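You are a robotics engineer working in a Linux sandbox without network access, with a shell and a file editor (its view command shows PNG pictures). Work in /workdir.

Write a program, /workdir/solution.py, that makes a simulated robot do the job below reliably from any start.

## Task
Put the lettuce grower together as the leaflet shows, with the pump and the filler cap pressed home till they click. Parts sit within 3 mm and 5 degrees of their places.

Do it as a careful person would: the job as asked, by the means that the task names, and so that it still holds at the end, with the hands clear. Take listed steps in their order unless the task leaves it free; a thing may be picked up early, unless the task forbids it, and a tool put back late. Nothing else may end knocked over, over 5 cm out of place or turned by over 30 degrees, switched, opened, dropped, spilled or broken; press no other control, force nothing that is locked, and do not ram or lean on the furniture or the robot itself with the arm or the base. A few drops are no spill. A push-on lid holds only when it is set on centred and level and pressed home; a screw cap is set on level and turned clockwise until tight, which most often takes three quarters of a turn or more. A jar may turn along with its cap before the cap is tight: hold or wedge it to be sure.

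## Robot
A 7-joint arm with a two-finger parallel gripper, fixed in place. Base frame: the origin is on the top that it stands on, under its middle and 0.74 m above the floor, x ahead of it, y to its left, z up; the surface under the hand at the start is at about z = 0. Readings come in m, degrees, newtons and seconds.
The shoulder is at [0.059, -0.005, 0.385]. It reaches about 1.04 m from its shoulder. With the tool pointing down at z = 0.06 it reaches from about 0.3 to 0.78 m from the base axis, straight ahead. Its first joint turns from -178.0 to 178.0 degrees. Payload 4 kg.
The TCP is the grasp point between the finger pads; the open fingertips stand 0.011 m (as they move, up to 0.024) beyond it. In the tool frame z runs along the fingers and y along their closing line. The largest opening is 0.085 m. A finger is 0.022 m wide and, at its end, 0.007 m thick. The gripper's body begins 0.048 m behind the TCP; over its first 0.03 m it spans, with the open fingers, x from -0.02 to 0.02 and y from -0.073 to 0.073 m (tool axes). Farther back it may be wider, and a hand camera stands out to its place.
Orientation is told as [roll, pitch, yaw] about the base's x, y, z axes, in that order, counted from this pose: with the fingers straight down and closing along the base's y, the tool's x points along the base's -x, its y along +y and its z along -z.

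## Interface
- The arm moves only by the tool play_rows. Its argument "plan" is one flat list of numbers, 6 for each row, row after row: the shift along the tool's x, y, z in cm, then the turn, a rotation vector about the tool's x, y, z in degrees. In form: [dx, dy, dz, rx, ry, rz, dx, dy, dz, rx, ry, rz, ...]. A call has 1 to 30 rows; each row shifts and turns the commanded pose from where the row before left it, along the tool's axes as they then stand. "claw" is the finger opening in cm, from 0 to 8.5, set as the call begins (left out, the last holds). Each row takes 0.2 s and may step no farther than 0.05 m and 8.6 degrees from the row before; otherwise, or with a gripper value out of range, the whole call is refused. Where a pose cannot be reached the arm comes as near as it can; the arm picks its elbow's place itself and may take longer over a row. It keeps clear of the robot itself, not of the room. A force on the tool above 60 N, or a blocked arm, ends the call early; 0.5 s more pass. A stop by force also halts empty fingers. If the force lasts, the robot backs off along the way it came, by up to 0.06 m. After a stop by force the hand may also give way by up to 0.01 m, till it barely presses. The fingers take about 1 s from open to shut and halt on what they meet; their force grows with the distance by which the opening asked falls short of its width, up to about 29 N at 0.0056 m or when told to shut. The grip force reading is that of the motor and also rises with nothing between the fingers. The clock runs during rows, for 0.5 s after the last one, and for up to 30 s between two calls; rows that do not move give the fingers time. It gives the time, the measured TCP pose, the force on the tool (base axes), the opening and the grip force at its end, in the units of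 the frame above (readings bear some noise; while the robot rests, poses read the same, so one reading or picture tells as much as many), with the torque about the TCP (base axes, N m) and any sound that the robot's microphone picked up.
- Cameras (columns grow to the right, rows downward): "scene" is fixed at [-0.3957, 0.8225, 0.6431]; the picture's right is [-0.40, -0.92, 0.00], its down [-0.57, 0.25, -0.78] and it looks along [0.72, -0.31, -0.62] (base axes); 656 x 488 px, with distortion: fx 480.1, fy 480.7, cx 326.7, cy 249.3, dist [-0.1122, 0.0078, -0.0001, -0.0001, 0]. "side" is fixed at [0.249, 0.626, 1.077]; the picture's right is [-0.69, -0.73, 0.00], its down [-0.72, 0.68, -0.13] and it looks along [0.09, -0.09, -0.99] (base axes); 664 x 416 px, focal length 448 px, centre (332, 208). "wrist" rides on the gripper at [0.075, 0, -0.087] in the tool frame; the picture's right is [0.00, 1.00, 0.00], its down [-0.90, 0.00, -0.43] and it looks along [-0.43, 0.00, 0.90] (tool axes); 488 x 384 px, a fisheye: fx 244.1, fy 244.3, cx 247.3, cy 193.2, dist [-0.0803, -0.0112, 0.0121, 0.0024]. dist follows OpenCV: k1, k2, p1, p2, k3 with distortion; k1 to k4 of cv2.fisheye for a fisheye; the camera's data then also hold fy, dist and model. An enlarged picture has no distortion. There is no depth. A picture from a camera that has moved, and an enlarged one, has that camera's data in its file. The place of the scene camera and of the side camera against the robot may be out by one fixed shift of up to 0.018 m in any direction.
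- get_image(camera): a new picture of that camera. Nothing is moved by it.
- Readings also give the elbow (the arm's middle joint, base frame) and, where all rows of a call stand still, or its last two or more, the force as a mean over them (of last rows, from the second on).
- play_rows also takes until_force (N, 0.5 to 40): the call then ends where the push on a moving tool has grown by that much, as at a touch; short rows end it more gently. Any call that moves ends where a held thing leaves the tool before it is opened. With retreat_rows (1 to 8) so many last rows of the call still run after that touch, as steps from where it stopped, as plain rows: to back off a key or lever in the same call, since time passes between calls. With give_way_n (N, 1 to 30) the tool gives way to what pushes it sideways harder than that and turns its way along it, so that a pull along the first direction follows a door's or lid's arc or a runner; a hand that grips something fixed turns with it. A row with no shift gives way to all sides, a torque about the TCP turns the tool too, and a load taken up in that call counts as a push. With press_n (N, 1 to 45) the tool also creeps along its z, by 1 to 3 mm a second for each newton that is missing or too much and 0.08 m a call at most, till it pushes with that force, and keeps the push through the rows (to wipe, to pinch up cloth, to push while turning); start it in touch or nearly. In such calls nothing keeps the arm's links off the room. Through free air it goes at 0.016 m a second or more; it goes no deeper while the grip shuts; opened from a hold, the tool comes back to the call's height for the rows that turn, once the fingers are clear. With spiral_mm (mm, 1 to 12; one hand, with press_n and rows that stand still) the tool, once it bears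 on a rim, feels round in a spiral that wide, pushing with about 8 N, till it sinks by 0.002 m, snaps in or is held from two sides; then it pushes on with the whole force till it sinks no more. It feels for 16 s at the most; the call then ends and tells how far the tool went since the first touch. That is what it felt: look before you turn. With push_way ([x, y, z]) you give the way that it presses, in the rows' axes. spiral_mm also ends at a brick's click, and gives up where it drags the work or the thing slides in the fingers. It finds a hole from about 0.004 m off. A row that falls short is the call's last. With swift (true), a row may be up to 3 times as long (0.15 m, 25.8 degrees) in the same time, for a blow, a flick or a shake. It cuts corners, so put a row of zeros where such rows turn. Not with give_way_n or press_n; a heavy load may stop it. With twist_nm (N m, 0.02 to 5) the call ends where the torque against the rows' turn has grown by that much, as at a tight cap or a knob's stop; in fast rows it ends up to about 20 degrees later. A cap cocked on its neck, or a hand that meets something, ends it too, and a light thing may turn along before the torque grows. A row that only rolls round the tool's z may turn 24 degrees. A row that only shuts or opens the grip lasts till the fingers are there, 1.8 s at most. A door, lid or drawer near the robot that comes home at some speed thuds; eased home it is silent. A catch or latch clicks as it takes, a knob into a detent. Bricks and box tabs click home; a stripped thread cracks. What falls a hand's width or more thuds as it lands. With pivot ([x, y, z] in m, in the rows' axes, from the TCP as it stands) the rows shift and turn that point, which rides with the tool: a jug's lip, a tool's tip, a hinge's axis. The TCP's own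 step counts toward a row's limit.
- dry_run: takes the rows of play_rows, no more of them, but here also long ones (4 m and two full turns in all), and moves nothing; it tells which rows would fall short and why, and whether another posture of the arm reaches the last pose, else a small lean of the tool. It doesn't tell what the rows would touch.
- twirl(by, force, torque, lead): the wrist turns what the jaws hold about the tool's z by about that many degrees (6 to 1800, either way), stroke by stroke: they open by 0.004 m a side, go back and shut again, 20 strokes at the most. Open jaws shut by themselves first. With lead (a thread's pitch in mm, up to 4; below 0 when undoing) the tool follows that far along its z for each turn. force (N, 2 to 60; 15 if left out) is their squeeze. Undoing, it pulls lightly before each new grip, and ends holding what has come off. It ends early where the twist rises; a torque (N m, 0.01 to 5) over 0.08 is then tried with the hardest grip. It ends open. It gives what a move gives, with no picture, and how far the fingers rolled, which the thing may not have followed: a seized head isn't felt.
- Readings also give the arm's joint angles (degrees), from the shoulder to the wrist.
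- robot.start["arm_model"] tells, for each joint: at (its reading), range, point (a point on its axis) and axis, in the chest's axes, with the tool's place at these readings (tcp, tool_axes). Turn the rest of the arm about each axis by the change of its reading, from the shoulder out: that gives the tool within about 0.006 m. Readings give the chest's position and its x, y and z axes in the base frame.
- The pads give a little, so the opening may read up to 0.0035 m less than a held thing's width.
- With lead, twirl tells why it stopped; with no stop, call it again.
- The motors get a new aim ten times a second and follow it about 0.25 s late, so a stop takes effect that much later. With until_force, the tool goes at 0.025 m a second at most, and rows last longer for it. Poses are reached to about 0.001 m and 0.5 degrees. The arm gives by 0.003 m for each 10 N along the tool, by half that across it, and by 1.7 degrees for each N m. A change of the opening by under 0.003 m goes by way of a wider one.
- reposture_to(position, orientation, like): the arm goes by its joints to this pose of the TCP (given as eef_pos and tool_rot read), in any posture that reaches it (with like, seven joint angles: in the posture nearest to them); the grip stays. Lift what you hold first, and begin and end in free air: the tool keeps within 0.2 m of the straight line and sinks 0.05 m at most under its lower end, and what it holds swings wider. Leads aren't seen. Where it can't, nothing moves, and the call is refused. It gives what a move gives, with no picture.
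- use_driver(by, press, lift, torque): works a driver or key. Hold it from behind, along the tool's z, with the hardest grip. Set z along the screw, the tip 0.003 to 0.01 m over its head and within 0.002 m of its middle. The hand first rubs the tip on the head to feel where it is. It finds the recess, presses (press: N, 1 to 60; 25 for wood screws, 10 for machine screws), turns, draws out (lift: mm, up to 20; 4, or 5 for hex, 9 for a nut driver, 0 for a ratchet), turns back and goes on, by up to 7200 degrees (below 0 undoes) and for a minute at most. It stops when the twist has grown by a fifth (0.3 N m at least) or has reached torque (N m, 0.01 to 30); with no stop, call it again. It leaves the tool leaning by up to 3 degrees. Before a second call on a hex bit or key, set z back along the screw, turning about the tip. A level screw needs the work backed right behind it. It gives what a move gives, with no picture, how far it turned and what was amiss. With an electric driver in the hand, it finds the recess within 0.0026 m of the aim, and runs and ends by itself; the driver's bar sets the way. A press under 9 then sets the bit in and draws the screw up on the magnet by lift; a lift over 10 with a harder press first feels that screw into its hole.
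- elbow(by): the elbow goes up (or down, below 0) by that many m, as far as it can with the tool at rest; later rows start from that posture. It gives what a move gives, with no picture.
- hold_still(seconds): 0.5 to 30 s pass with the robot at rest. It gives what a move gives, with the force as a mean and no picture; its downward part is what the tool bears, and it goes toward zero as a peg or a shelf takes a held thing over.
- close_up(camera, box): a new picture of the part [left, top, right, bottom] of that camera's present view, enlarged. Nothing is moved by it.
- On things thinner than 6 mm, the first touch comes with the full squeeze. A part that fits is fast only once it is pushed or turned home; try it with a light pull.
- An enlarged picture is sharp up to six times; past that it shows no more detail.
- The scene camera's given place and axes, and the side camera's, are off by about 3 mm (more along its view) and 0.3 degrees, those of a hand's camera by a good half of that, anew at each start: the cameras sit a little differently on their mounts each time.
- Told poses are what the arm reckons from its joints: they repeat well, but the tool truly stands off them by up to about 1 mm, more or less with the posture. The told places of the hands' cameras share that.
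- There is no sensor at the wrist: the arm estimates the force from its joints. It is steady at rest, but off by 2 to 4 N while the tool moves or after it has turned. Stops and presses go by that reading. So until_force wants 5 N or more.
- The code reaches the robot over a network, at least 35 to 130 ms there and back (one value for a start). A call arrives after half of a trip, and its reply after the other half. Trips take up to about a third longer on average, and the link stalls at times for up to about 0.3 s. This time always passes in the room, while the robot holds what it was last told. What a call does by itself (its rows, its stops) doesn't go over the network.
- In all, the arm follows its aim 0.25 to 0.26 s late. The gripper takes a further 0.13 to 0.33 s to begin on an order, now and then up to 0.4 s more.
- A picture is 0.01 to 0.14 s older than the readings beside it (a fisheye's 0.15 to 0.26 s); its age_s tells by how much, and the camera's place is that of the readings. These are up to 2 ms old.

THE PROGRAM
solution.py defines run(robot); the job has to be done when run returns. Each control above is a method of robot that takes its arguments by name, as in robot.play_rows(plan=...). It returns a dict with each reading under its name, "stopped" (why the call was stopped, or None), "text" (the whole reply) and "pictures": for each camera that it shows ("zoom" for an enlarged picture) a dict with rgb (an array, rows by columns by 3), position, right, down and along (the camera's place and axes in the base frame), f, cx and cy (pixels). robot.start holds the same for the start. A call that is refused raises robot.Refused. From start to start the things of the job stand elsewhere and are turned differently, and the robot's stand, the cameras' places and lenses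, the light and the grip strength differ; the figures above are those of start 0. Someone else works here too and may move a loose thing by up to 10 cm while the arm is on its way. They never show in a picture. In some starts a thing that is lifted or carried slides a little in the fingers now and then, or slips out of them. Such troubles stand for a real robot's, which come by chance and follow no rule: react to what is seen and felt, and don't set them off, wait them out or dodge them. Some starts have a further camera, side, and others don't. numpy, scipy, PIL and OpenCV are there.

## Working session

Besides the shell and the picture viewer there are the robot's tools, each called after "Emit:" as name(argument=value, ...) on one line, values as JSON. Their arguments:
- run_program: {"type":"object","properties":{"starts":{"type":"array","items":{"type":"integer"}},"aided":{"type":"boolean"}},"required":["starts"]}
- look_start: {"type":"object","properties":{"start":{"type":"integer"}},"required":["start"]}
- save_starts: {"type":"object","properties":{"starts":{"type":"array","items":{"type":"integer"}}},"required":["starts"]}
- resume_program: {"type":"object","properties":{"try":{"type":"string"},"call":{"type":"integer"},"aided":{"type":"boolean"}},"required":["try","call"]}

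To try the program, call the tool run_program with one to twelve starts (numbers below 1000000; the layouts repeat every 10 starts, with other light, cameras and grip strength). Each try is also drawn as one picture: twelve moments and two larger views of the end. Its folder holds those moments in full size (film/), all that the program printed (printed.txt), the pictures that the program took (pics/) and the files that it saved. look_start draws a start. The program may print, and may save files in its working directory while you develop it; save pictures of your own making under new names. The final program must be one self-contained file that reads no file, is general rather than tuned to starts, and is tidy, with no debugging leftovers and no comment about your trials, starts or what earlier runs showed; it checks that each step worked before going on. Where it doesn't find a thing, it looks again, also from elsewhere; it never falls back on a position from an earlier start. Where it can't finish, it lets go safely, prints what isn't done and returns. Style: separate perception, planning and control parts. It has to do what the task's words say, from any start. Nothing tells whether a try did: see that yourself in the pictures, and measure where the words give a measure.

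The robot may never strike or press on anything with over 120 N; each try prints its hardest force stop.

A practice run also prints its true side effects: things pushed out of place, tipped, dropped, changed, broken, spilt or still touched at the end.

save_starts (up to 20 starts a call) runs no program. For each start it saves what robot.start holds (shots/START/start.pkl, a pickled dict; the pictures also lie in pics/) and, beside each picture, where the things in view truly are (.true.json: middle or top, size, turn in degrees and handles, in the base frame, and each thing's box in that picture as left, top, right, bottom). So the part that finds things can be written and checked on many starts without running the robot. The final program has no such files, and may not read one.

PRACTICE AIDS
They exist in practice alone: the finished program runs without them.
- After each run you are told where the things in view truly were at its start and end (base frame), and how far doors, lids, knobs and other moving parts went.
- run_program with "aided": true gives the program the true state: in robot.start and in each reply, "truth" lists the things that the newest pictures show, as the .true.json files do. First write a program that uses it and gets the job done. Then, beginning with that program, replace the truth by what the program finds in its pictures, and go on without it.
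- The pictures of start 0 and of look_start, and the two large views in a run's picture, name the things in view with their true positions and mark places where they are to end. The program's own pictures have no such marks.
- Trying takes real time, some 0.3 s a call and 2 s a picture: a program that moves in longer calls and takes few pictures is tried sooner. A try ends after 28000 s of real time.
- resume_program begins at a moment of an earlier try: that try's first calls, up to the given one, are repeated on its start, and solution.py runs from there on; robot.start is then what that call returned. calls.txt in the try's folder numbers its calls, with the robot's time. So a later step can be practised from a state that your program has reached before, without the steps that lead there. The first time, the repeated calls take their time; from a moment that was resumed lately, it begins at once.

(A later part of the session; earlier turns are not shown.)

View /workdir/runs/054_start9100/film.png

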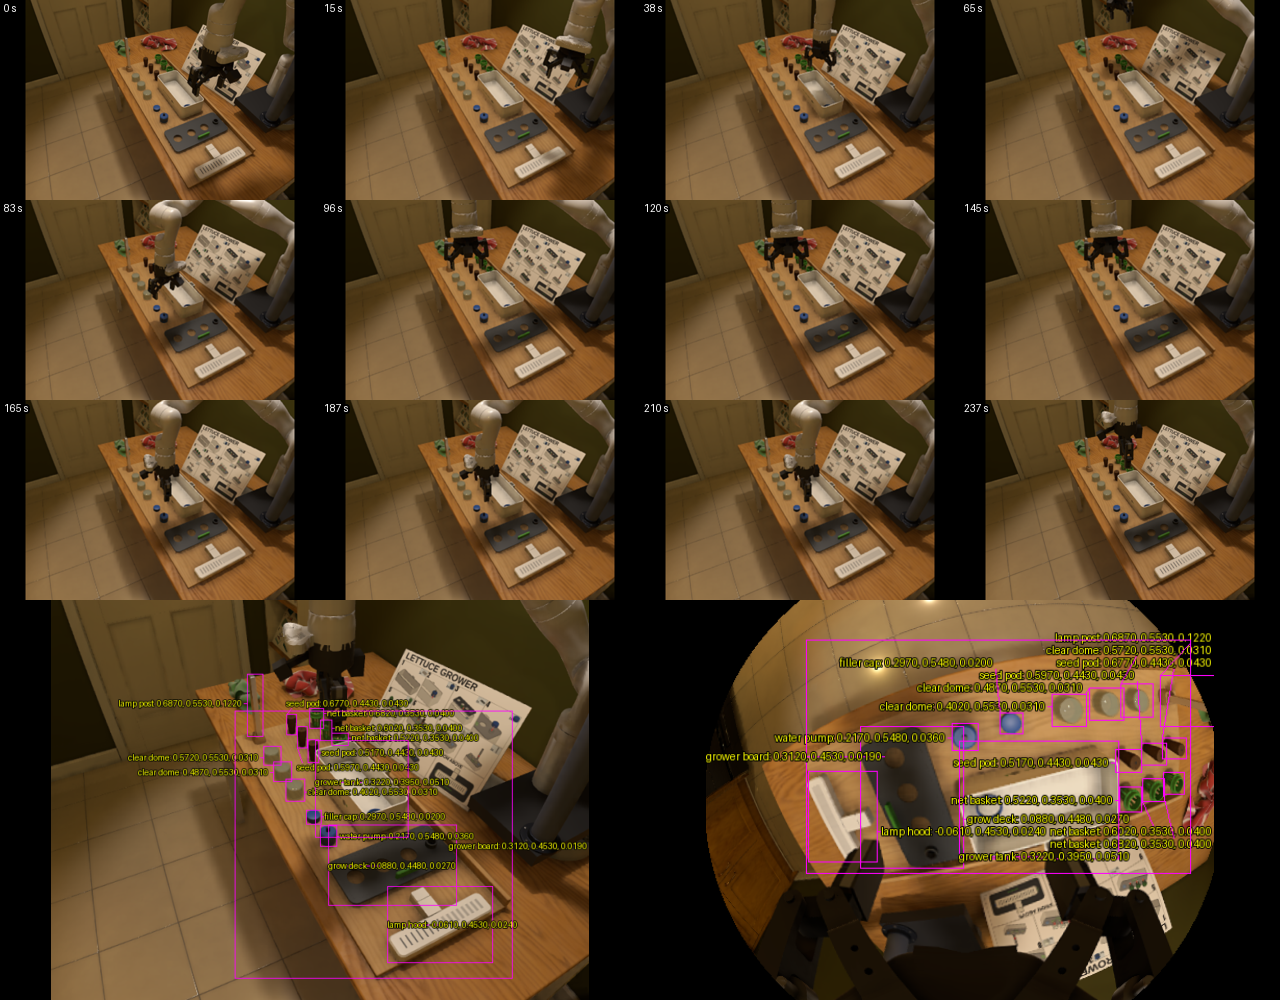

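```bash
cd /workdir; ls runs/054_start9100/pics | head -60; cat dev/shim.py; cat dev/show.py
```

```text
000_scene.json
000_scene.png
000_side.json
000_side.png
000_wrist.json
000_wrist.png
001_wrist.json
001_wrist.png
004_wrist.json
004_wrist.png
006_wrist.json
006_wrist.png
011_wrist.json
011_wrist.png
014_wrist.json
014_wrist.png
017_wrist.json
017_wrist.png
019_wrist.json
019_wrist.png
022_wrist.json
022_wrist.png
024_wrist.json
024_wrist.png
027_wrist.json
027_wrist.png
029_wrist.json
029_wrist.png
032_wrist.json
032_wrist.png
034_wrist.json
034_wrist.png
037_wrist.json
037_wrist.png
040_wrist.json
040_wrist.png
043_wrist.json
043_wrist.png
045_wrist.json
045_wrist.png
048_wrist.json
048_wrist.png
050_wrist.json
050_wrist.png
053_wrist.json
053_wrist.png
055_wrist.json
055_wrist.png
058_wrist.json
058_wrist.png
060_wrist.json
060_wrist.png
063_wrist.json
063_wrist.png
065_wrist.json
065_wrist.png
068_wrist.json
068_wrist.png
072_wrist.json
072_wrist.png


# ---- development shim ----
import sys, pickle, traceback, time as _time
REC = dict(calls=[], notes=[])
_STATE = dict(truth={}, job=None)


class _Recorder:
    def __init__(self, robot):
        self._r = robot; self.start = robot.start; self.Refused = robot.Refused
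        REC['start'] = self._slim(robot.start)

    def _slim(self, r):
        r = dict(r)
        if 'pictures' in r:
            r['pictures'] = {k: {**p, 'rgb': cv2.imencode('.png', np.ascontiguousarray(p['rgb']), [cv2.IMWRITE_PNG_COMPRESSION, 1])[1]} for k, p in r['pictures'].items()}
        return r

    def __getattr__(self, name):
        def call(**kw):
            r = getattr(self._r, name)(**kw)
            for p in (r.get('pictures') or {}).values(): p['call'] = len(REC['calls'])
            if r.get('truth') and r.get('pictures'): _STATE['truth'] = r['truth']
            REC['calls'].append((name, kw, self._slim(r)))
            if r.get('heard') or (r.get('stopped') and 'until_force' not in kw):
                note('event', f"{name} heard={r.get('heard')} stopped={str(r.get('stopped'))[:120]} w={r.get('width')} at={r.get('eef_pos')}")
            return r
        return call


def _snapshot(job):
    P = lambda p: p and (p.R.copy(), p.p.copy()); w = job.world
    return dict(tank=P(w.tank), first=P(w.first_tank), parts=[(p.kind.name, P(p.pose), p.step and w.steps.index(p.step), p is w.held) for p in w.parts],
                in_hand=P(w.in_hand), aim=P(job.arm.aim), mount=job.scout.eye.mount.copy())


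def _restore(job, snap):
    P = lambda p: p and Pose(*p); w = job.world
    kinds = {k.name: k for k in KIT}
    w.tank, w.first_tank = P(snap['tank']), P(snap['first'])
    w.parts = [Part(kinds[n], P(a), None if s is None else w.steps[s]) for n, a, s, h in snap['parts']]
    w.held = next((p for p, s in zip(w.parts, snap['parts']) if s[3]), None)
    w.in_hand = P(snap['in_hand']); job.scout.eye.mount[:] = snap['mount']


def note(tag, s=None, views=(), outlines=None, others=NO_BOXES, was=None):
    d = dict(tag=tag, call=len(REC['calls']), truth=_STATE['truth'])
    if isinstance(s, Sighting):
        box = lambda b: (b.R, b.centre, b.half)
        d.update(pose=(s.pose.R, s.pose.p), q=(s.support, s.firmness, s.seen), mount=_STATE['job'].scout.eye.mount.copy(), dmount=s.mount,
                 views=[(v.picture.get('call'), v.tool.R, v.tool.p) for v in views], outlines=[(o.cue, o.points) for o in outlines], others=box(others),
                 was=None if was is None else (was.R, was.p))
    else:
        d['text'] = str(s)
    d['snap'] = _snapshot(_STATE['job'])
    REC['notes'].append(d)
    if tag == 'mishap':
        print(len(REC['calls']), end=' ')
        if not isinstance(sys.exc_info()[1], Mishap): print(traceback.format_exc()[-700:])
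        _STATE['job'].arm.robot.get_image(camera='scene')
        _STATE['job'].arm.robot.get_image(camera='wrist')


def run(robot):
    job = _STATE['job'] = Job(_Recorder(robot))
    try:
        globals().get('experiment', Job.run)(job)
    except Exception:
        print(traceback.format_exc()[-900:])
    finally:
        REC['end'] = robot.get_image(camera='scene').get('truth')
        pickle.dump(REC, open('rec.pkl', 'wb'))
from lib import *
import re
r=Rec(sys.argv[1]); pat=sys.argv[2] if len(sys.argv)>2 else '.'
N=[n for n in r.notes if re.search(pat,f"{n['call']} {n['tag']}")]
for n in N: print(line(n))
if len(sys.argv)>3:
    c=int(sys.argv[3]); mont([picture(r,n,vi,min(680,1380//c)) for n in N if 'pose' in n for vi in (range(len(n['views'])) if len(sys.argv)>4 else [0])],c)
print('calls',len(r.calls),'time',[c[2].get('time_s') for c in r.calls if c[2].get('time_s')][-1])
```

```bash
cd /workdir && sed -n 1,300p src/b_perception.py
```

```text
# =============================================================================
# Perception
# =============================================================================

class View:
    """One picture of the wrist camera, with the state of the hand when it was taken."""

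    def __init__(self, picture, tool, width, mount):
        self.picture, self.tool, self.width, self.mount = picture, tool, width, mount
        axes = np.stack([picture["right"], picture["down"], picture["along"]], 1)
        self.told = Pose(axes, 1000 * np.asarray(picture["position"]))
        self.focal = picture["f"]
        self.fisheye = picture.get("model") == "fisheye"
        self.rgb = cv2.GaussianBlur(np.asarray(picture["rgb"], np.float32), (0, 0), 0.8)
        self.log = np.log(self.rgb + 25)
        self.blockers = finger_boxes(width).at(tool)
        self.colours = {}

    @property
    def mount_frame(self):
        return Pose(self.tool.R, self.told.p)

    @property
    def camera(self):
        return self.told.nudged(self.mount_frame, self.mount)

    def project(self, points):
        x, y, z = np.moveaxis(self.camera.inverse().apply(points), -1, 0)
        if self.fisheye:
            radius = np.hypot(x, y) + 1e-9
            angle = np.minimum(np.arctan2(radius, z), 1.4)
            scale = angle * np.polyval([*self.picture["dist"][3::-1], 1], angle ** 2) / radius
        else:
            scale = 1 / np.maximum(z, 1.0)
        return np.stack([self.picture["cx"] - 0.5 + self.focal * x * scale,
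                         self.picture["cy"] - 0.5
                         + self.picture.get("fy", self.focal) * y * scale], -1)

    def frames(self, points):
        """Which of the points fall within the picture."""
        pixels = self.project(points)
        size = np.array(self.rgb.shape[1::-1])
        inside = ((pixels > 3) & (pixels < size - 4)).all(-1)
        if self.fisheye:
            inside &= np.linalg.norm(pixels - size / 2, axis=-1) < 0.48 * size.max()
        return inside

    def sees(self, points, others=NO_BOXES):
        seen = self.frames(points)
        seen[seen] = ~(self.blockers + others).hide(self.camera.p, points[seen])
        return seen

    def match(self, colour, points):
        """How well the picture matches a colour at a two-dimensional array of points."""
        if colour not in self.colours:
            self.colours[colour] = colour_map(self, colour)
        return self.sample(self.colours[colour], points)

    def sample(self, image, points):
        """The image's values at a two-dimensional array of points in space."""
        return read_pixels(image, self.project(points))


def read_pixels(image, pixels):
    pixels = pixels.astype(np.float32)
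    return cv2.remap(image, pixels[..., 0], pixels[..., 1], cv2.INTER_LINEAR,
                     borderMode=cv2.BORDER_REPLICATE)


@dataclass(eq=False)
class Sighting:
    """A fitted pose and how well the pictures bear it out."""
    pose: Pose
    support: float = 0.0        # share of the visible outline that lies on an edge
    firmness: float = 0.0       # the same share, for the motion that the edges show least
    seen: float = 0.0           # share of the outline that is in view
    mount: np.ndarray = field(default_factory=lambda: np.zeros(6))

    @property
    def weight(self):
        return (self.support + self.firmness / 2) * ramp(self.seen, -0.1, 0.7)

    def good(self, support=0.6):
        return self.support >= support and self.firmness >= support / 2 and self.seen >= 0.15


def silhouette(outline, pose, view, others):
    """Visible points on an outline's silhouette, their outward normals and their share."""
    eye = view.camera.p
    points = pose.apply(outline.points)
    if outline.breadth * view.focal < 3 * np.linalg.norm(points[0] - eye):
        return points[:0], points[:0], 0
    sight = unit(points - eye)
    axis = unit(sight.mean(0))
    across = unit(np.cross(axis, view.told.R[:, 0]))
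    plane = np.stack([across, np.cross(axis, across)], 1)

    def flatten(things):
        rays = unit(things - eye)
        return rays @ plane / np.maximum(rays @ axis, 0.05)[:, None]

    hull = cv2.convexHull(flatten(points).astype(np.float32), returnPoints=False)[:, 0]
    loop = np.append(hull, hull[0])
    chords = np.linalg.norm(np.diff(sight[loop], axis=0), axis=1)
    arc = np.append(0, np.cumsum(chords + 1e-9))
    count = int(np.clip(arc[-1] * view.focal / 4, 8, 160))
    stations = (np.arange(count) + 0.5) * arc[-1] / count
    side = np.searchsorted(arc, stations) - 1
    start, end = points[loop[side]], points[loop[side + 1]]
    spots = start + (end - start) * ((stations - arc[side]) / np.diff(arc)[side])[:, None]
    normals = unit(np.cross(end - start, spots - eye))
    normals *= -np.sign(normals @ axis)[:, None]
    margin = 2.5 * np.linalg.norm(spots - eye, axis=1, keepdims=True) / min(view.focal, 300)
    seen = view.sees(spots + margin * normals, others) & view.sees(spots - margin * normals, others)
    for piece in outline.merges_with:
        sides = ConvexHull(flatten(pose.apply(piece.points))).equations
        seen &= (flatten(spots + normals) @ sides[:, :2].T + sides[:, 2] > 0).any(1)
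    return spots[seen], normals[seen], count


def edge_strength(change, cue):
    """How strongly a change of colour, taken from outside to inside, answers a cue."""
    if cue is not ANY_EDGE:
        return change @ np.array(cue, np.float32)
    shade = change.mean(-1, keepdims=True)
    return np.sqrt(shade[..., 0] ** 2 + 3 * ((change - shade) ** 2).sum(-1))


def find_edges(view, spots, normals, cue, reach):
    """Looks along the normals for edges.

    Gives their offsets in pixels (nan where there is none) and the rate at which
    each spot's image moves along its normal as the spot moves in space.
    """
    pixels = view.project(spots)
    rates = np.stack([view.project(spots + 0.1 * step) - pixels for step in np.eye(3)], 2) * 10
    along = unit((rates @ np.cross(normals, spots - view.camera.p)[..., None])[..., 0])
    outward = np.stack([along[:, 1], -along[:, 0]], 1)
    gradient = (outward[:, None] @ rates)[:, 0]
    sign = np.sign((gradient * normals).sum(1))[:, None]
    outward, gradient = outward * sign, gradient * sign
    span = max(2.5, reach * np.median(np.linalg.norm(gradient, axis=1)))
    steps = np.arange(-np.ceil(span) - 1.5, np.ceil(span) + 1.6, 0.5)
    lines = pixels[:, None] + steps[:, None] * outward[:, None]
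    profile = sum(read_pixels(view.rgb, lines + shift * along[:, None])
                  for shift in (-1.5, 0, 1.5)) / 3
    profile /= profile.mean(1, keepdims=True) + 25
    strength = edge_strength(profile[:, :-4] - profile[:, 4:], cue)
    steps = steps[2:-2]
    before, peak, after = strength[:, :-2], strength[:, 1:-1], strength[:, 2:]
    merit = np.where((peak >= before) & (peak > after) & (peak > 0.045), peak, 0)
    merit = merit * np.exp(-0.5 * (steps[1:-1] / span) ** 2)
    best = (np.arange(len(spots)), merit.argmax(1))
    curve = np.minimum((before - 2 * peak + after)[best], -1e-6)
    offsets = steps[1:-1][best[1]] + 0.25 * (before - after)[best] / curve
    return np.where(merit[best] > 0, offsets, np.nan), gradient


def twist_rates(gradient, spots, frame):
    """The image motion of the spots for each of a frame's three shifts and three turns."""
    return np.hstack([gradient @ frame.R,
                      np.radians(np.cross(spots - frame.p, gradient) @ frame.R)])


ON_A_LEVEL = (10, 10, 0, 0, 0, 10)
MOUNT_PLAY = (2.5, 2.5, 2.5, 0.01, 0.01, 0.1)


def fit(outlines, pose, views, play=ON_A_LEVEL, frame=None, others=NO_BOXES,
        reaches=(4, 2.5, 1.5, 1.5), mount_play=(0,) * 6):
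    """Moves a pose till its outlines lie on the pictures' edges.

    play tells how far it is expected to shift and turn in the frame, and
    mount_play how far the camera may sit off its told place on the hand.
    """
    frame = frame or pose
    spread = np.array([*play, *mount_play], float)
    free = spread > 0
    stiffness = np.diag(1 / spread[free] ** 2)
    change, fitted = np.zeros(12), pose
    for reach in reaches:
        offsets, rates, slack, total = [], [], [], 0
        for view, outline in itertools.product(views, outlines):
            spots, normals, count = silhouette(outline, fitted, view, others)
            total += count
            if len(spots) < 3:
                continue
            offset, gradient = find_edges(view, spots, normals, outline.cue, reach)
            rate = np.hstack([twist_rates(gradient, spots, frame),
                              -twist_rates(gradient, spots, view.mount_frame)])
            offsets.append(offset - rate[:, 6:] @ change[6:])
            rates.append(rate[:, free])
            slack.append(np.maximum(1.0, 0.55 * np.linalg.norm(gradient, axis=1)))
        if not offsets:
            return Sighting(pose)
        offsets, rates, slack = np.concatenate(offsets), np.vstack(rates), np.concatenate(slack)
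        found, offsets = np.isfinite(offsets), np.nan_to_num(offsets)
        step = np.zeros(free.sum())
        for _ in range(5):
            miss = (offsets - rates @ step) / slack
            weight = found / (1 + (miss / (0.6 * reach)) ** 2) ** 2 / slack ** 2
            step = np.linalg.solve(rates.T @ (rates * weight[:, None]) + stiffness,
                                   rates.T @ (weight * offsets) - stiffness @ change[free])
        change[free] += step
        fitted = pose.nudged(frame, change[:6])
    on_edge = found & (np.abs(offsets - rates @ step) < slack)
    rates = rates / slack[:, None]
    shown = rates[on_edge].T @ rates[on_edge]
    firmness = np.linalg.eigvals(np.linalg.solve(rates.T @ rates + stiffness, shown + stiffness))
    return Sighting(fitted, on_edge.mean(), firmness.real.min(), len(offsets) / total, change[6:])


def twist_grid(*axes):
    """Every combination of six ranges, each given as (limit, step) or as 0."""
    ranges = [np.arange(-(a[0] // a[1]), a[0] // a[1] + 1) * a[1] if a else [0.0] for a in axes]
    return np.array(list(itertools.product(*ranges)), float)


def sweep(outlines, pose, views, twists, frame=None, others=NO_BOXES, depth=2.0):
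    """The contrast across the outlines, from 0 to 1, for each candidate twist of a pose."""
    frame = frame or pose
    turns = frame.R @ rotation(twists[:, 3:])
    origins = frame.apply(twists[:, :3])[:, None]
    score, count = np.zeros(len(twists)), 1
    for view, outline in itertools.product(views, outlines):
        spots, normals, _ = silhouette(outline, pose, view, others)
        if len(spots) < 3:
            continue
        spots, normals = spots[::2], normals[::2]
        inner, outer = (
            view.sample(view.log, frame.inverse().apply(spots + way * normals)
                        @ turns.transpose(0, 2, 1) + origins) for way in (-depth, depth))
        score += np.tanh(edge_strength(inner - outer, outline.cue) / 0.25).sum(1)
        count += len(spots)
    return score / count


def level_frame(kind, pose):
    return Pose.level(*pose.apply(kind.middle), pose.yaw)


def locate(kind, pose, views, span=10, turn=8, others=NO_BOXES):
    """Finds a part that has been shifted on its level by a few mm and degrees from a pose."""
    outlines, frame, turns = kind.outlines_at(pose), level_frame(kind, pose), kind.has_heading(pose)
    twists = twist_grid((span, 2), (span, 2), 0, 0, 0, turns and (turn, 1.5))
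    best = twists[sweep(outlines[:5], pose, views, twists, frame, others).argmax()]
    return fit(outlines, pose.nudged(frame, best), views, (10, 10, 0, 0, 0, 10 * turns),
               frame.moved(frame.R @ best[:3]), others)


def locate_freely(kind, pose, views, others=NO_BOXES):
    """Finds a part near a pose that may also be raised or tilted; it takes views from two sides."""
    outlines, spins = kind.outlines_at(pose), bool(kind.period)
    for step in (4.0, 2.0):
        shift, turn = (3 * step, step), (2 * step * 60 / max(20, kind.size[0], kind.size[2] / 2), 0)
        turn = (turn[0], turn[0] / 2)
        for twists in (twist_grid(shift, shift, shift, 0, 0, 0),
                       twist_grid(0, 0, (step, step), turn, turn, spins and turn)):
            frame = pose @ Pose(p=kind.middle)
            score = sweep(outlines[:5], pose, views, twists, frame, others, depth=step * 0.75)
            pose = pose.nudged(frame, twists[(score - 0.001 * np.abs(twists).sum(1)).argmax()])
    return fit(outlines, pose, views, (5, 5, 5, 5, 5, 5 * spins), pose @ Pose(p=kind.middle), others)


def locate_in_seat(kind, seat, views, others):
    """Finds a part that is within a few mm and degrees of its seat."""
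    return fit(kind.outlines, seat, views, (3, 3, 3, 2, 2, 2 * bool(kind.period)), others=others)


def is_seated(kind, seat, pose):
    """Whether a fitted pose is at the seat, as nearly as the camera can tell."""
    top = kind.size[2] * UP
    shift = pose.apply(top) - seat.apply(top)
    tilt = np.degrees(np.arccos(min(1.0, pose.R[:, 2] @ seat.R[:, 2])))
    return np.hypot(*shift[:2]) < 4.5 and abs(shift[2]) < 3.3 and tilt < (3 if kind.period else 5)


def locate_in_hand(kind, pose, views, wide):
    """Finds a held part, which may have slid or turned between the pads."""
    pads = views[0].tool @ Pose(p=(0, 0, fingertip(views[0].width) - 8))
    if wide:
        far = 30 if kind.period else 12
        twists = twist_grid((far, 2), 0, (far, 2), 0, (10, 2.5), 0)
        score = sweep(kind.outlines[:5], pose, views, twists, pads, depth=1.5)
        pose = pose.nudged(pads, twists[(score - 0.003 * np.linalg.norm(twists, axis=1)).argmax()])
    return fit(kind.outlines, pose, views, play=(3, 1, 3, 0.5, 3, 0.5), frame=pads)


def colour_map(view, colour):
    """How well each pixel matches the colour of a kind of part, from 0 to 1."""
    red, green, blue = np.moveaxis(np.log(view.rgb + 4), -1, 0)
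    u, v, light = green - red, blue - red, (red + green) / 2
    wood = (np.abs(u + 0.27) < 0.15) & (v < -0.5) & (light > 3.5)
    light = light - (np.median(light[wood]) if wood.any() else 4.8)
    plain = ramp(v, -0.58, -0.42) * ramp(u, 0.18, 0.08) * ramp(v, 0.2, 0.08)
    if colour == "blue":
        return ramp(v, -0.05, 0.2) * ramp(u - v, 0.1, -0.05)
    if colour == "green":
        return ramp(u, 0.0, 0.2) * ramp(u - v, 0.3, 0.6)
```

```bash
cd /workdir && sed -n 300,580p src/b_perception.py
```

```text
        return ramp(u, 0.0, 0.2) * ramp(u - v, 0.3, 0.6)
    if colour == "brown":
        return ramp(light, -0.3, -0.7) * ramp(u, -0.12, -0.25)
    if colour == "grey":
        return plain * ramp(light, 0.3, -0.1)
    return plain * ramp(light, -0.9, -0.4)


@dataclass
class Area:
    """A rectangle of the table to search in."""
    frame: Pose
    half_x: float
    half_y: float

    def covers(self, point):
        return (np.abs(self.frame.inverse().apply(point)[:2]) < (self.half_x, self.half_y)).all()


class Map:
    """A grid of cells over an area, on a level plane."""

    def __init__(self, area, z, cell):
        self.cell = cell
        x, y = np.meshgrid(*[np.arange(-half, half + cell / 2, cell)
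                             for half in (area.half_x, area.half_y)])
        self.points = area.frame.at_height(z).apply(np.stack([x, y, 0 * x], -1))

    def seen_in(self, view, others=NO_BOXES):
        """Which cells a picture shows, and not from too flat an angle."""
        seen = unit(view.camera.p - self.points)[..., 2] > 0.5
        seen[seen] = view.sees(self.points[seen], others)
        return seen

    def peaks(self, score, spacing, count, least):
        size = 2 * int(spacing / self.cell) + 1
        tops = (score >= cv2.dilate(score, np.ones((size, size), np.uint8))) & (score > least)
        cells = np.argwhere(tops)
        return [tuple(cell) for cell in cells[np.argsort(-score[tops])[:count]]]


def patch_kernel(half, cell, yaw):
    """A pattern that answers to a colour within a disc or an oblong, but not around it."""
    reach = int((np.linalg.norm(half) + 25) / cell)
    x, y = np.meshgrid(*[np.arange(-reach, reach + 1) * cell] * 2)
    if half[0] != half[1]:
        c, s = np.cos(np.radians(yaw)), np.sin(np.radians(yaw))
        outside = np.maximum(np.abs(c * x + s * y) - half[0], np.abs(c * y - s * x) - half[1])
    else:
        outside = np.hypot(x, y) - half[0]
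    body, border = outside < 0, (outside > 5) & (outside < 20)
    return (body / body.sum() - border / border.sum()).astype(np.float32)


def colour_patches(kind, views, area, z, others):
    """Level poses on a plane at which a patch has a part's colour and footprint."""
    plane, half = Map(area, z, cell=4), kind.size[:2]
    seen = [plane.seen_in(view, others) for view in views]
    match = sum(view.match(kind.colour, plane.points) * mask
                for view, mask in zip(views, seen)) / np.maximum(sum(seen), 1)
    yaws = np.arange(0, 180, 6) if kind.period else [0]
    scores = np.stack([cv2.filter2D(match.astype(np.float32), -1, patch_kernel(half, 4, yaw))
                       for yaw in yaws])
    turns = area.frame.yaw + np.array(yaws)[scores.argmax(0)]
    return [Pose.level(*plane.points[cell], turns[cell])
            for cell in plane.peaks(scores.max(0), half[1], 3 * KIT[kind] + 3, least=0.15)]


def coloured_candidates(kind, views, area, foot, others):
    """Rough poses at which a part may stand, by its colour."""
    z = foot + kind.size[2] * (1 if kind.period or kind is DOME else 0.6)
    return [patch.at_height(foot) @ Pose.level(0, 0, 0, flip)
            for patch in colour_patches(kind, views, area, z, others)
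            for flip in ((0, 180) if kind.period else (0,))]


def bar_score(views, feet, axes, others):
    """How well the pictures show two edges a post's width apart along each axis from a foot."""
    points = feet[:, None] + np.linspace(0.1, 0.95, 8)[:, None] * POST.size[2] * axes[:, None]
    total, count = 0, 4
    for view in views:
        sideways = unit(np.cross(points - view.camera.p, axes[:, None]))
        edges = [edge_strength(view.sample(view.log, points + (offset - 3) * sideways)
                               - view.sample(view.log, points + (offset + 3) * sideways), ANY_EDGE)
                 for offset in (-10.5, 10.5)]
        seen = view.sees(points, others)
        total, count = total + (np.tanh(np.minimum(*edges) / 0.15) * seen).sum(1), count + seen.sum(1)
    return total / count


def upright_bar_candidates(kind, views, area, foot, others):
    """Rough poses at which the post may stand."""
    plane = Map(area, foot, cell=4)
    score = np.concatenate([bar_score(views, feet, UP[None], others)
                            for feet in np.array_split(plane.points.reshape(-1, 3), 12)])
    score = score.reshape(plane.points.shape[:2]).astype(np.float32)
    poses = [Pose.level(*plane.points[cell], yaw)
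             for cell in plane.peaks(score, 20, 8, least=0.25) for yaw in (0, 45, 90, 135)]
    # Its sides hardly tell how far off it is, so the best poses are also slid till its top fits.
    return poses + [locate(kind, pose, views, span=44, turn=0, others=others).pose for pose in poses[:8]]


def shifted(image, step):
    return cv2.warpAffine(image, np.hstack([np.eye(2), step[:, None]]), image.shape[1::-1])


def bar_lines(view, area, others):
    """Level poses on the board along whose x axes a picture shows a bar, or a bar in front of them."""
    plane = Map(area, BOARD_TOP, cell=3)
    picture = cv2.GaussianBlur(view.sample(view.log, plane.points), (0, 0), 0.7)
    slopes = np.stack([cv2.Sobel(picture, -1, *order, scale=0.25) for order in ((1, 0), (0, 1))], -1)
    bare = cv2.erode(plane.seen_in(view, others).astype(np.float32), np.ones((5, 5)))
    yaws, scores = np.arange(0, 180, 4), []
    for yaw in yaws:
        along, across = rotation(yaw * UP)[:2, :2].T.astype(np.float32)
        edges = bare * np.tanh((edge_strength(slopes @ across, ANY_EDGE)
                                - 2 * edge_strength(slopes @ along, ANY_EDGE)).clip(0) / 0.06)
        for step in (1, 3, 9):
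            edges = (shifted(edges, -step * along) + edges + shifted(edges, step * along)) / 3
        scores.append(np.max([np.minimum(shifted(edges, half * across), shifted(edges, -half * across))
                              for half in (3, 4, 5, 6)], axis=0))
    turns = area.frame.yaw + yaws[np.argmax(scores, 0)]
    return [Pose.level(*plane.points[cell], turns[cell])
            for cell in plane.peaks(np.max(scores, 0), 60, 4, least=0.3)]


def slanting_bar_candidates(views, area, others):
    """Rough poses at which the post may lie or lean, the likeliest first."""
    slides, angles = (grid.reshape(-1, 1) for grid in np.meshgrid(
        np.arange(-200, 201, 10), np.radians(np.arange(0, 180.1, 2.5))))
    found = []
    for view in views:
        for line in bar_lines(view, area, others):
            way, sight = line.R[:, 0], view.camera.p - line.p
            rise = unit(sight - sight @ way * way)
            feet = line.p + slides * way + 7 * rise / rise[2]
            axes = np.cos(angles) * way + np.sin(angles) * rise
            score = bar_score(views, feet, axes, others)
            axis, foot = axes[score.argmax()], feet[score.argmax()]
            found.append((score.max(), Pose(tipped(bearing(axis), np.degrees(np.arccos(axis[2]))), foot)))
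    return [pose for _, pose in sorted(found, key=lambda entry: -entry[0])]


def colour_share(kind, pose, views):
    """How much of the part's inside has its colour."""
    if kind.colour == "metal":
        return 1.0
    inside = pose.apply(kind.swatch)
    shares = [view.match(kind.colour, inside[None])[0][view.sees(inside)]
              for view in views]
    shares = np.concatenate(shares)
    return shares.mean() if len(shares) else 0.0


def is_hidden(kind, pose, view, others):
    """Whether other things stand between the camera and much of a part."""
    return others.hide(view.camera.p, pose.apply(kind.points)).mean() > 0.4


def plausible(kind, sighting, views, solids, support):
    """Whether a sighting shows well, has the part's colour and is not inside something else."""
    return (sighting.good(support) and kind.solid.at(sighting.pose).gap(solids) > -8
            and (sighting.support > 0.75 or colour_share(kind, sighting.pose, views) > 0.3))


def search(kind, views, area, foot=BOARD_TOP, others=NO_BOXES):
    """Every sighting of a standing part of this kind in an area, best first."""
    candidates = upright_bar_candidates if kind.colour == "metal" else coloured_candidates
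    sightings = [locate(kind, pose, views, turn=22 if kind is POST else 6, others=others)
                 for pose in candidates(kind, views, area, foot, others)]
    kept = []
    for sighting in sorted(sightings, key=lambda s: -s.weight * colour_share(kind, s.pose, views)):
        if all(sighting.pose.apart(k.pose)[0] > 1.5 * kind.size[1] for k in kept):
            kept.append(sighting)
    return kept


def locate_post(pose, views, others):
    """Finds the post near a pose; where it does not stand, any of its sides may be up."""
    if pose.tilt < 1:
        return locate(POST, pose, views, others=others)
    spins = [rotation(spin * UP) for spin in (0, 90)]
    best = max((locate_freely(POST, pose @ Pose(spin), views, others) for spin in spins),
               key=lambda sighting: sighting.weight)
    level, middle = tipped(bearing(best.pose.R[:, 2]), 90), best.pose.apply(POST.middle)
    flat = max((locate(POST, POST.resting(level @ spin, np.append(middle[:2], BOARD_TOP)), views,
                       others=others) for spin in spins), key=lambda sighting: sighting.weight)
    return flat if abs(best.pose.tilt - 90) < 6 and flat.weight > best.weight - 0.15 else best


def find_post(views, floors, others):
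    """Sightings of the post standing on a floor, lying or leaning, the best first."""
    found = [sighting for floor in floors[:-1]
             for sighting in search(POST, views, floor, floor.frame.p[2], others)[:1]]
    strip = replace(floors[-2], half_x=floors[-1].half_x)
    found += [locate_post(pose, views, others)
              for pose in slanting_bar_candidates(views, strip, others)[:6] if pose.tilt > 5]
    return sorted((sighting for sighting in found if plausible(POST, sighting, views, others, 0.4)),
                  key=lambda sighting: -sighting.weight)


def resting_axes(kind, heading):
    """The ways in which a part may rest on a level; a long one runs along the heading."""
    if kind.period:
        return [tipped(heading + turn + flip, 0) for turn in (-3, 0, 3) for flip in (0, 180)]
    return [tipped(0, 0), tipped(0, 180), *(tipped(turn, kind.lying) for turn in range(0, 360, 15))]


def leaning_axes(kind, heading):
    """The ways in which a part may lean on something."""
    if kind.period:
        tips = [tilt * rotation(way * UP)[0] for tilt in (8, 16, 25) for way in range(0, 360, 45)]
        rolls = [(roll, 0, 0) for roll in (-55, -45, -35, 35, 45, 55)]
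        return [axes @ rotation(turn) for axes in resting_axes(kind, heading)[2:4] for turn in tips + rolls]
    return [tipped(turn, tilt) for tilt in range(15, 180, 15)
            for turn in np.linspace(0, 360, int(19 * np.sin(np.radians(tilt))) + 2)[1:]]


def best_placed(kind, poses, shifts, views, others, count):
    """Those few of the poses that match the pictures best, each at its best shift."""
    scored = []
    for pose in poses:
        frame = Pose(p=pose.apply(kind.middle))
        score = sweep(kind.outlines_at(pose)[:5], pose, views, shifts, frame, others, depth=3)
        scored.append((score.max(), pose.nudged(frame, shifts[score.argmax()])))
    return [pose for _, pose in sorted(scored, key=lambda entry: -entry[0])[:count]]


def merit(kind, sighting, views):
    """How likely a sighting is to be the part."""
    return (sighting.support * ramp(sighting.seen, 0, 0.45) * (kind.lowest(sighting.pose) > -4)
            + 0.3 * colour_share(kind, sighting.pose, views))


def find_resting(kind, patch, views, others):
    """The best sighting of a part that rests, any way up, on the level of a pose and near it."""
    poses = [kind.resting(axes, patch.p) for axes in resting_axes(kind, patch.yaw)]
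    poses = best_placed(kind, poses, twist_grid((21, 3), (21, 3), 0, 0, 0, 0), views, others, 5)
    return max((locate(kind, pose, views, span=4, others=others) for pose in poses),
               key=lambda sighting: merit(kind, sighting, views))


def find_leaning(kind, patch, views, others):
    """The best sighting of a part that leans, at any height, near a pose."""
    poses = [Pose(axes, patch.p - axes @ kind.middle) for axes in leaning_axes(kind, patch.yaw)]
    shifts = twist_grid((20, 5), (20, 5), (30, 6), 0, 0, 0)
    poses = best_placed(kind, [pose.moved(30 * UP) for pose in poses], shifts, views, others, 5)
    return max((locate_freely(kind, pose, views, others) for pose in poses),
               key=lambda sighting: merit(kind, sighting, views))


def fallen_patches(kind, views, floors, solids, trail):
    """Level poses at which a part may have fallen, each with a sighting, the likeliest first."""
    found = []
    for number, floor in enumerate(floors):
        z = floor.frame.p[2]
        for patch in colour_patches(kind, views, floor, z + min(kind.size), solids):
            if not any(higher.covers(patch.p) for higher in floors[:number]):
                sighting = find_resting(kind, patch.at_height(z), views, solids)
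                distance = min((np.linalg.norm(patch.p - spot) for spot in trail), default=0)
                found.append((distance / 800 - merit(kind, sighting, views), patch.at_height(z), sighting))
    return [entry[1:] for entry in sorted(found, key=lambda entry: entry[0])]


def identify(kind, patch, views, solids):
    """How a part lies or leans near a pose on a floor, from close pictures from two sides."""
    resting = find_resting(kind, patch, views, solids)
    if resting.support > 0.8:
        return resting
    leaning = find_leaning(kind, patch, views, solids)
    return leaning if merit(kind, leaning, views) > merit(kind, resting, views) + 0.15 else resting


def way_up(kind, pose, view):
    """Settles which way up a hollow part stands, by whether the inner edge of its mouth shows."""
    upright, inverted = sorted((pose, kind.flipped(pose)), key=lambda either: either.tilt)
    mouth = fit([kind.mouth], inverted, [view], play=(1, 1, 0, 0, 0, 0))
    note("mouth " + kind.name, mouth, [view], [kind.mouth])
    return inverted if mouth.support > 0.55 else upright
```

```bash
cd /workdir && sed -n 355,384p src/a_kit.py; sed -n 1,325p src/c_planning.py; ./build.sh shim
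```

```text
    solid=Boxes.of([(-17, 17, -17, 17, 0, 39), (-24, 24, -24, 24, 39, 42),
                    (-20, 20, -20, 20, 42, 54)]),
    swatch=circle(18, 52),
    width=40, pinch=(0, 0, 44.5), entry=38,
    lying=75, waists=(39,),
    fallen=joined(Outline(GREENER, circle(12, 0), circle(17.5, 40)),
                  Outline(GREENER, circle(24, 40.3), circle(24, 42.5)),
                  Outline(GREENER, circle(20, 43), circle(19.8, 55))))
POD = Kind(
    "pod", "brown", (14.8, 14.8, 62),
    outlines=[Outline(BROWNER, circle(9.8, 0), circle(14.9, 49.4), circle(14.9, 61.7))],
    solid=Boxes.of([(-15, 15, -15, 15, 0, 62)]), swatch=circle(9, 45),
    width=30, pinch=(0, 0, 52.5), entry=51, lying=84, waists=(47,))
DOME = Kind(
    "dome", "milky", (23.6, 23.6, 37.2),
    outlines=[Outline(PALER, circle(22, 37.1)),
              Outline(ANY_EDGE, circle(23.6, 0), circle(23.8, 31.5), circle(22, 37.1))],
    solid=Boxes.of([(-24, 24, -24, 24, 0, 37)]), swatch=circle(15, 37),
    width=48, pinch=(0, 0, 15.5), entry=12, lying=90, waists=(18.5,))

KIT = {TANK: 1, PUMP: 1, DECK: 1, CAP: 1, BASKET: 3, POD: 3, DOME: 3, POST: 1, HOOD: 1}

# The board's middle and half size, and its body, in the frame of the tank as it stands at first.
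BOARD_MIDDLE, BOARD_HALF = Pose(p=(10, -45, 0)), (430, 165)
BOARD = Boxes.of([(-420, 440, -210, 120, -12, -6)])

# The board's rail and, behind it, the room that the leaflet on its easel may take (tank frame).
BEHIND_TANK = Boxes.of([(-450, 450, 107, 121, -12, 27), (-400, 400, 140, 450, -12, 50),
                        (-400, 400, 185, 450, -12, 140), (-400, 400, 225, 450, -12, 262)])


# =============================================================================
# Planning
# =============================================================================

class Mishap(Exception):
    """A step did not go as planned and has to be tried again."""


class Blocked(Mishap):
    """The hand met something where nothing was known to be."""


SHOULDER = np.array([60.0, 0.0, 385.0])
JOINT_COMFORT = np.array([(-165, 165), (-115, 115), (-120, 120), (24, 141),
                          (-160, 160), (-110, 110), (-162, 162)])
SWIVELS = (-20, -45, 5, -70, 30)    # angles of the third joint, which swings the elbow aside
CRUISE_HEIGHT = 350.0
CROSSING_HEIGHT = 100.0             # nothing that the hand carries crosses the board lower than this

# Spots in the board's frame from over which the camera sees the whole board, and the table round it.
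BOARD_SIGHTS = ((-340, 85), (-290, -125), (-10, -45), (270, -15))
TABLE_SIGHTS = ((-480, 0), (-300, 230), (-150, -170), (0, 200), (150, -170), (440, -100))


def azimuth(point):
    return bearing(point - SHOULDER)


def radius(point):
    return np.linalg.norm(point[:2] - SHOULDER[:2])


def polar(angle, distance, z):
    return np.array([SHOULDER[0] + distance * np.cos(np.radians(angle)),
                     SHOULDER[1] + distance * np.sin(np.radians(angle)), z])


def steps_between(start, goal):
    """Evenly spaced poses after start, up to goal."""
    shift, turn = goal.p - start.p, rotation_vector(start.R.T @ goal.R)
    count = int(np.ceil(max(np.linalg.norm(shift) / 30, np.linalg.norm(turn) / 10)))
    return [Pose(start.R @ rotation(turn * i / count), start.p + shift * i / count)
            for i in range(1, count + 1)]


class Kinematics:
    """The arm's joints, from the model that the robot gives at the start."""

    def __init__(self, start):
        model = start["arm_model"]
        chest = Pose(np.transpose(start["chest axes"]), 1000 * np.array(start["chest position"]))
        self.home = np.array(model["at"])
        self.points = chest.apply(1000 * np.array(model["point"]))
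        self.axes = unit(np.array(model["axis"]) @ chest.R.T)
        self.tool = chest @ Pose(Rotation.from_matrix(np.transpose(model["tool_axes"])).as_matrix(),
                                 1000 * np.array(model["tcp"]))

    def forward(self, joints):
        """The tool's pose and each joint's point and axis."""
        R, p, points, axes = np.eye(3), np.zeros(3), [], []
        for point, axis, turn in zip(self.points, self.axes,
                                     rotation(self.axes * (joints - self.home)[:, None])):
            points.append(R @ point + p)
            axes.append(R @ axis)
            R, p = R @ turn, p + R @ (point - turn @ point)
        return Pose(R, p) @ self.tool, np.array(points), np.array(axes)

    def solve(self, joints, goal, free=np.ones(7)):
        """The joint angles at a pose, reached by the least motion; None if they are a strain."""
        if np.linalg.norm(goal.p - 310 * goal.R[:, 2] - SHOULDER) > 730:
            return None
        for _ in range(30):
            tool, points, axes = self.forward(joints)
            error = np.append(goal.p - tool.p, 300 * np.radians(rotation_vector(goal.R @ tool.R.T)))
            if np.linalg.norm(error) < 1.5:
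                return joints if self.comfortable(joints, points) else None
            jacobian = np.vstack([np.cross(axes, tool.p - points).T, 300 * axes.T]) * free
            step = jacobian.T @ np.linalg.solve(jacobian @ jacobian.T + 30 * np.eye(6), error)
            joints = wrap(joints + np.degrees(step) * min(1, 0.4 / np.abs(step).max()))
        return None

    @staticmethod
    def comfortable(joints, points):
        links = np.vstack([np.linspace(points[a], points[b], 12) for a, b in ((1, 3), (3, 5), (5, 6))])
        off_mast = np.linalg.norm(links[:, :2] - MAST_AXIS, axis=1).min() - MAST_RADIUS
        return off_mast > 72 and ((joints > JOINT_COMFORT[:, 0]) & (joints < JOINT_COMFORT[:, 1])).all()

    def posture(self, goal, swivel):
        """Joint angles for a pose, with the elbow up and the third joint at swivel."""
        seed = [azimuth(goal.p) + 0.6 * swivel, 35, swivel, 90, 0, 55,
                wrap(180 + goal.yaw - azimuth(goal.p) + 0.4 * swivel)]
        return self.solve(np.array(seed), goal, free=np.arange(7) != 2)

    def track(self, joints, poses):
        """The joint angles after a way through the poses; None if the arm cannot follow it."""
        for pose in itertools.chain(*map(steps_between, poses, poses[1:])):
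            previous, joints = joints, self.solve(joints, pose)
            if joints is None or np.abs(joints - previous).max() > 22:
                return None
        return joints


@dataclass(eq=False)
class Part:
    """A part of the kit and where it was last seen."""
    kind: Kind
    pose: Pose
    step: "Step" = None     # the step that it has been fitted in
    clicked: bool = False


@dataclass(eq=False)
class Step:
    """A step of the leaflet: a kind of part and its seat in the tank's frame."""
    kind: Kind
    seat: Pose


def leaflet_steps():
    steps = [(PUMP, (98, 0, 8)), (DECK, (0, 0, 70)), (CAP, (105, 0, 82))]
    for kind, z in ((BASKET, 42), (POD, 46), (DOME, 85)):
        steps += [(kind, (x, 0, z)) for x in HOLES]
    steps += [(POST, (0, SOCKET_Y, 20)), (HOOD, (0, 0, 219))]
    return [Step(kind, Pose(p=place)) for kind, place in steps]


class World:
    """What is known about the tank, the parts and the hand's load."""

    def __init__(self):
        self.tank = None
        self.first_tank = None      # where the tank stood at first, which tells where the board is
        self.steps = leaflet_steps()
        self.parts = []
        self.surveyed = False
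        self.trail = []             # spots at which to look first for a lost part
        self.held = None            # the part in the fingers
        self.in_hand = None         # its pose in the tool frame

    def loose(self, kind):
        return [part for part in self.parts if part.kind is kind and not part.step]

    def fitted(self, kind=None):
        return [part for part in self.parts if part.step and kind in (None, part.kind)]

    def missing(self, kind):
        return KIT[kind] - sum(part.kind is kind for part in self.parts)

    def knows(self, kind, pose):
        """Whether a known part of this kind's colour is where a part at this pose would be."""
        return any(np.linalg.norm(part.pose.apply(part.kind.middle) - pose.apply(kind.middle)) < 22
                   for part in self.parts if part.kind.colour == kind.colour)

    def lose(self, part, spot=None):
        """Forgets a part, which may be anywhere from its last pose to a spot where it was missed."""
        start = part.pose.p
        way = np.zeros(3) if spot is None else spot - start
        aside = self.tank.R @ (40, 60, 0)
        self.trail = [(start + 0.3 * way - aside) * (1, 1, 0), (start + 0.8 * way + aside) * (1, 1, 0)]
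        self.parts.remove(part)

    def next_part(self, kind):
        """The loose part to take next: one that has fallen, else the one nearest to the tank."""
        return min(self.loose(kind), key=lambda part: (
            part.pose.tilt < 5 and part.pose.p[2] < BOARD_TOP + 5, part.pose.apart(self.tank)[0]))

    def in_the_way(self, part, seat):
        """The other loose parts that are close to a part's seat or to the part, the closest first."""
        zone = part.kind.solid.at(seat) + part.kind.solid.at(part.pose)
        gaps = {other: other.kind.solid.at(other.pose).gap(zone, 100)
                for other in self.parts if other is not part and not other.step}
        return sorted((other for other in gaps if gaps[other] < 100), key=gaps.get)

    def without(self, parts):
        """The world as it would be if these parts were gone."""
        rest = copy.copy(self)
        rest.parts = [part for part in self.parts if part not in parts]
        return rest

    def open_steps(self):
        return [step for step in self.steps if all(part.step is not step for part in self.parts)]

    def seat_of(self, step):
        """Where a step's part belongs; the hood goes where the post's top is."""
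        seat = self.tank @ step.seat
        if step.kind is HOOD:
            top = self.fitted(POST)[0].pose.apply(POST.size[2] * UP)
            return seat.moved((top - seat.apply((0, SOCKET_Y, 0))) * (1, 1, 0))
        return seat

    def move_tank(self, pose):
        for part in self.fitted():
            part.pose = pose @ self.tank.inverse() @ part.pose
        self.tank = pose

    def solids(self, *without):
        """The boxes of the tank and of every part but the one in hand and those named."""
        boxes = TANK.solid.at(self.tank) if self.tank else NO_BOXES
        for part in self.parts:
            if part not in (self.held, *without):
                boxes += part.kind.solid.at(part.pose)
        return boxes

    def load(self, tool):
        """The boxes of what the hand holds, at a pose of the tool."""
        return self.held.kind.solid.at(tool @ self.in_hand) if self.held else NO_BOXES

    def obstacles(self, *without):
        behind = BEHIND_TANK.at(self.first_tank) if self.first_tank else NO_BOXES
        return STAND + behind + self.solids(*without)

    def board(self, margin=0.0):
        return Area(self.first_tank @ BOARD_MIDDLE, *(half + margin for half in BOARD_HALF))

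    def on_board(self, spots):
        return self.board().frame.apply([(*spot, 0) for spot in spots])

    def floors(self):
        """The levels on which a part may come to rest, from the top down."""
        board = self.board()
        floors = [Area(self.tank.moved((82 if self.fitted(DECK) else 4) * UP), *TANK.size[:2]), board,
                  Area(board.frame.at_height(0), board.half_x + 200, board.half_y + 50)]
        if len(self.fitted(DOME)) == KIT[DOME]:
            floors.insert(0, Area(self.tank @ Pose(p=(np.mean(HOLES), 0, 123)), 95, 24))
        return floors

    def free_spots(self, part):
        """A few spots on the board, well apart, that have room round them and are easy to reach."""
        obstacles = self.obstacles(part) + DECK.solid.at(self.tank @ Pose(p=50 * UP))
        board = self.board(margin=-60)
        column = Boxes.of([(-25, 25, -25, 25, 0, 120)])

        def cost(spot):
            room = column.at(board.frame.moved(spot - board.frame.p)).gap(obstacles, 110)
            return 0.2 * abs(radius(spot) - 500) - room

        spots = []
        for spot in sorted(Map(board, BOARD_TOP, cell=38).points.reshape(-1, 3), key=cost):
            if all(np.linalg.norm(spot - other) > 90 for other in spots):
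                spots.append(spot)
        return spots[:4]


@dataclass(eq=False)
class Grip:
    pose: Pose              # the tool in the part's frame
    width: float            # the part's width between the fingers
    cost: float = 0.0
    spare: float = 24.0     # how much wider the fingers come down

    @property
    def opening(self):
        return min(MAX_OPENING, self.width + self.spare)


@dataclass(eq=False)
class Handling:
    """How a part is to be taken and set down."""
    grip: Grip
    pick: Pose              # the tool where it takes the part
    place: Pose             # the tool where it leaves it
    fits: bool              # whether it goes into its seat, or only to where it can be taken anew

    @property
    def rest(self):
        return self.place @ self.grip.pose.inverse()


SPINS = np.arange(-180, 180, 15)
RELEASE = 8.0               # how far the fingers open to let a part go


def hover_height(kind):
    return 75 if kind is POST else 60


def aiming_height(kind):
    """How far over its seat a part is lined up: clear of the mouth even if it has slid."""
    return kind.entry + 10 + slide_margin(kind)


def slide_margin(kind):
    return 25 if kind.period else 7


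def laden_hand(kind, in_hand, width):
    """The hand with a part in it, and the room that the part takes if it slides."""
    sunk = in_hand @ Pose(p=-(slide_margin(kind) - 7) * UP)
    return hand_boxes(width) + kind.solid.at(in_hand) + kind.solid.at(sunk)


def top_grips(part):
    """Grips by which a standing part can be fitted."""
    kind = part.kind
    for lean, yaw in itertools.product(kind.leans, kind.grip_yaws or SPINS - part.pose.yaw):
        axes = hand_axes(yaw, lean)
        corner = 0 if kind is POST else 7 * abs(np.sin(np.radians(lean)))
        pinch = np.array(kind.pinch) + (4 + corner) * UP
        yield Grip(Pose(axes, pinch - (fingertip(kind.width) - 4) * axes[:, 2]), kind.width,
                   cost=0.25 * abs(lean - kind.leans[0]))


def moving_grips(part):
    """Grips on the hood's bar or the ends of the deck's handle, by which to lay it elsewhere."""
    for (pinch, yaw, width), flip, lean in itertools.product(part.kind.holds, (0, 180),
                                                             (0, 15, -15, 30, -30)):
        axes = hand_axes(yaw + flip, lean)
        yield Grip(Pose(axes, pinch - (fingertip(width) - 4) * axes[:, 2]), width,
                   cost=4 + abs(lean) / 10)


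def side_grips(part, leans=range(-180, 180, 10)):
    """Grips across a round part or the post, however it stands or lies."""
    kind = part.kind
    for yaw in SPINS[::6] if kind.period else SPINS:
        width = np.ptp(kind.points @ hand_axes(yaw)[:, 1])
        for lean, waist, depth in itertools.product(leans, kind.waists,
                                                    (7, 2, -3) if kind.period else (7,)):
            axes = hand_axes(yaw, lean)
            pose = Pose(axes, waist * UP - (fingertip(width) - depth) * axes[:, 2])
            yield Grip(pose, width, cost=30 * abs(part.pose.R[2] @ axes[:, 1]) - depth / 2)


def lifting_grips(part):
```

Emit:
run_program(starts=[9100], aided=true)

```text
start 9100: the program ran to its end; ended at 237 s after 95 calls; force stops 0; side effects: none; picture: runs/055_start9100/film.png
truly, at the start (base frame, m): grow deck middle [0.088, 0.448, 0.027], turned -90.0 degrees; net basket middle [0.522, 0.353, 0.04], turned -180.0 degrees; seed pod middle [0.517, 0.443, 0.043], turned -180.0 degrees; clear dome middle [0.402, 0.553, 0.031], turned -180.0 degrees; net basket middle [0.602, 0.353, 0.04], turned -180.0 degrees; seed pod middle [0.597, 0.443, 0.043], turned -180.0 degrees; clear dome middle [0.487, 0.553, 0.031], turned -180.0 degrees; net basket middle [0.682, 0.353, 0.04], turned -180.0 degrees; seed pod middle [0.677, 0.443, 0.043], turned -180.0 degrees; clear dome middle [0.572, 0.553, 0.031], turned -180.0 degrees; lamp post middle [0.687, 0.553, 0.122], turned -180.0 degrees; lamp hood middle [-0.061, 0.453, 0.024], turned -90.0 degrees; water pump middle [0.217, 0.548, 0.036], turned -180.0 degrees; filler cap middle [0.297, 0.548, 0.02], turned -180.0 degrees; grower tank middle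 [0.322, 0.395, 0.051], turned -180.0 degrees; grower board middle [0.312, 0.453, 0.019], turned -180.0 degrees
truly, at the end (base frame, m): grow deck middle [0.088, 0.448, 0.027], turned -90.0 degrees; net basket middle [0.522, 0.353, 0.04], turned -180.0 degrees; seed pod middle [0.517, 0.443, 0.043], turned -180.0 degrees; clear dome middle [0.402, 0.553, 0.031], turned -180.0 degrees; net basket middle [0.602, 0.353, 0.04], turned -180.0 degrees; seed pod middle [0.597, 0.443, 0.043], turned -180.0 degrees; clear dome middle [0.487, 0.553, 0.031], turned -180.0 degrees; net basket middle [0.682, 0.353, 0.04], turned -180.0 degrees; seed pod middle [0.677, 0.443, 0.043], turned -180.0 degrees; clear dome middle [0.572, 0.553, 0.031], turned -180.0 degrees; lamp post middle [0.687, 0.553, 0.122], turned -180.0 degrees; lamp hood middle [-0.061, 0.453, 0.024], turned -90.0 degrees; water pump middle [0.217, 0.548, 0.036], turned -180.0 degrees; filler cap middle [0.297, 0.548, 0.02], turned -180.0 degrees; grower tank middle [0.322, 0.395, 0.051], turned -180.0 degrees; grower board middle [0.312, 0.453, 0.019], turned -180.0 degrees
31 Setback with the pump: no grip on the pump is free and within reach
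41 Setback with the pump: no grip on the pump is free and within reach
51 Setback with the pump: no grip on the pump is free and within reach
61 Setback with the pump: no grip on the pump is free and within reach
71 Setback with the pump: no grip on the pump is free and within reach
81 Setback with the pump: no grip on the pump is free and within reach
91 Setback with the pump: no grip on the pump is free and within reach
Not fitted: pump, deck, filler cap, basket, basket, basket, pod, pod, pod, dome, dome, dome, post, hood
```

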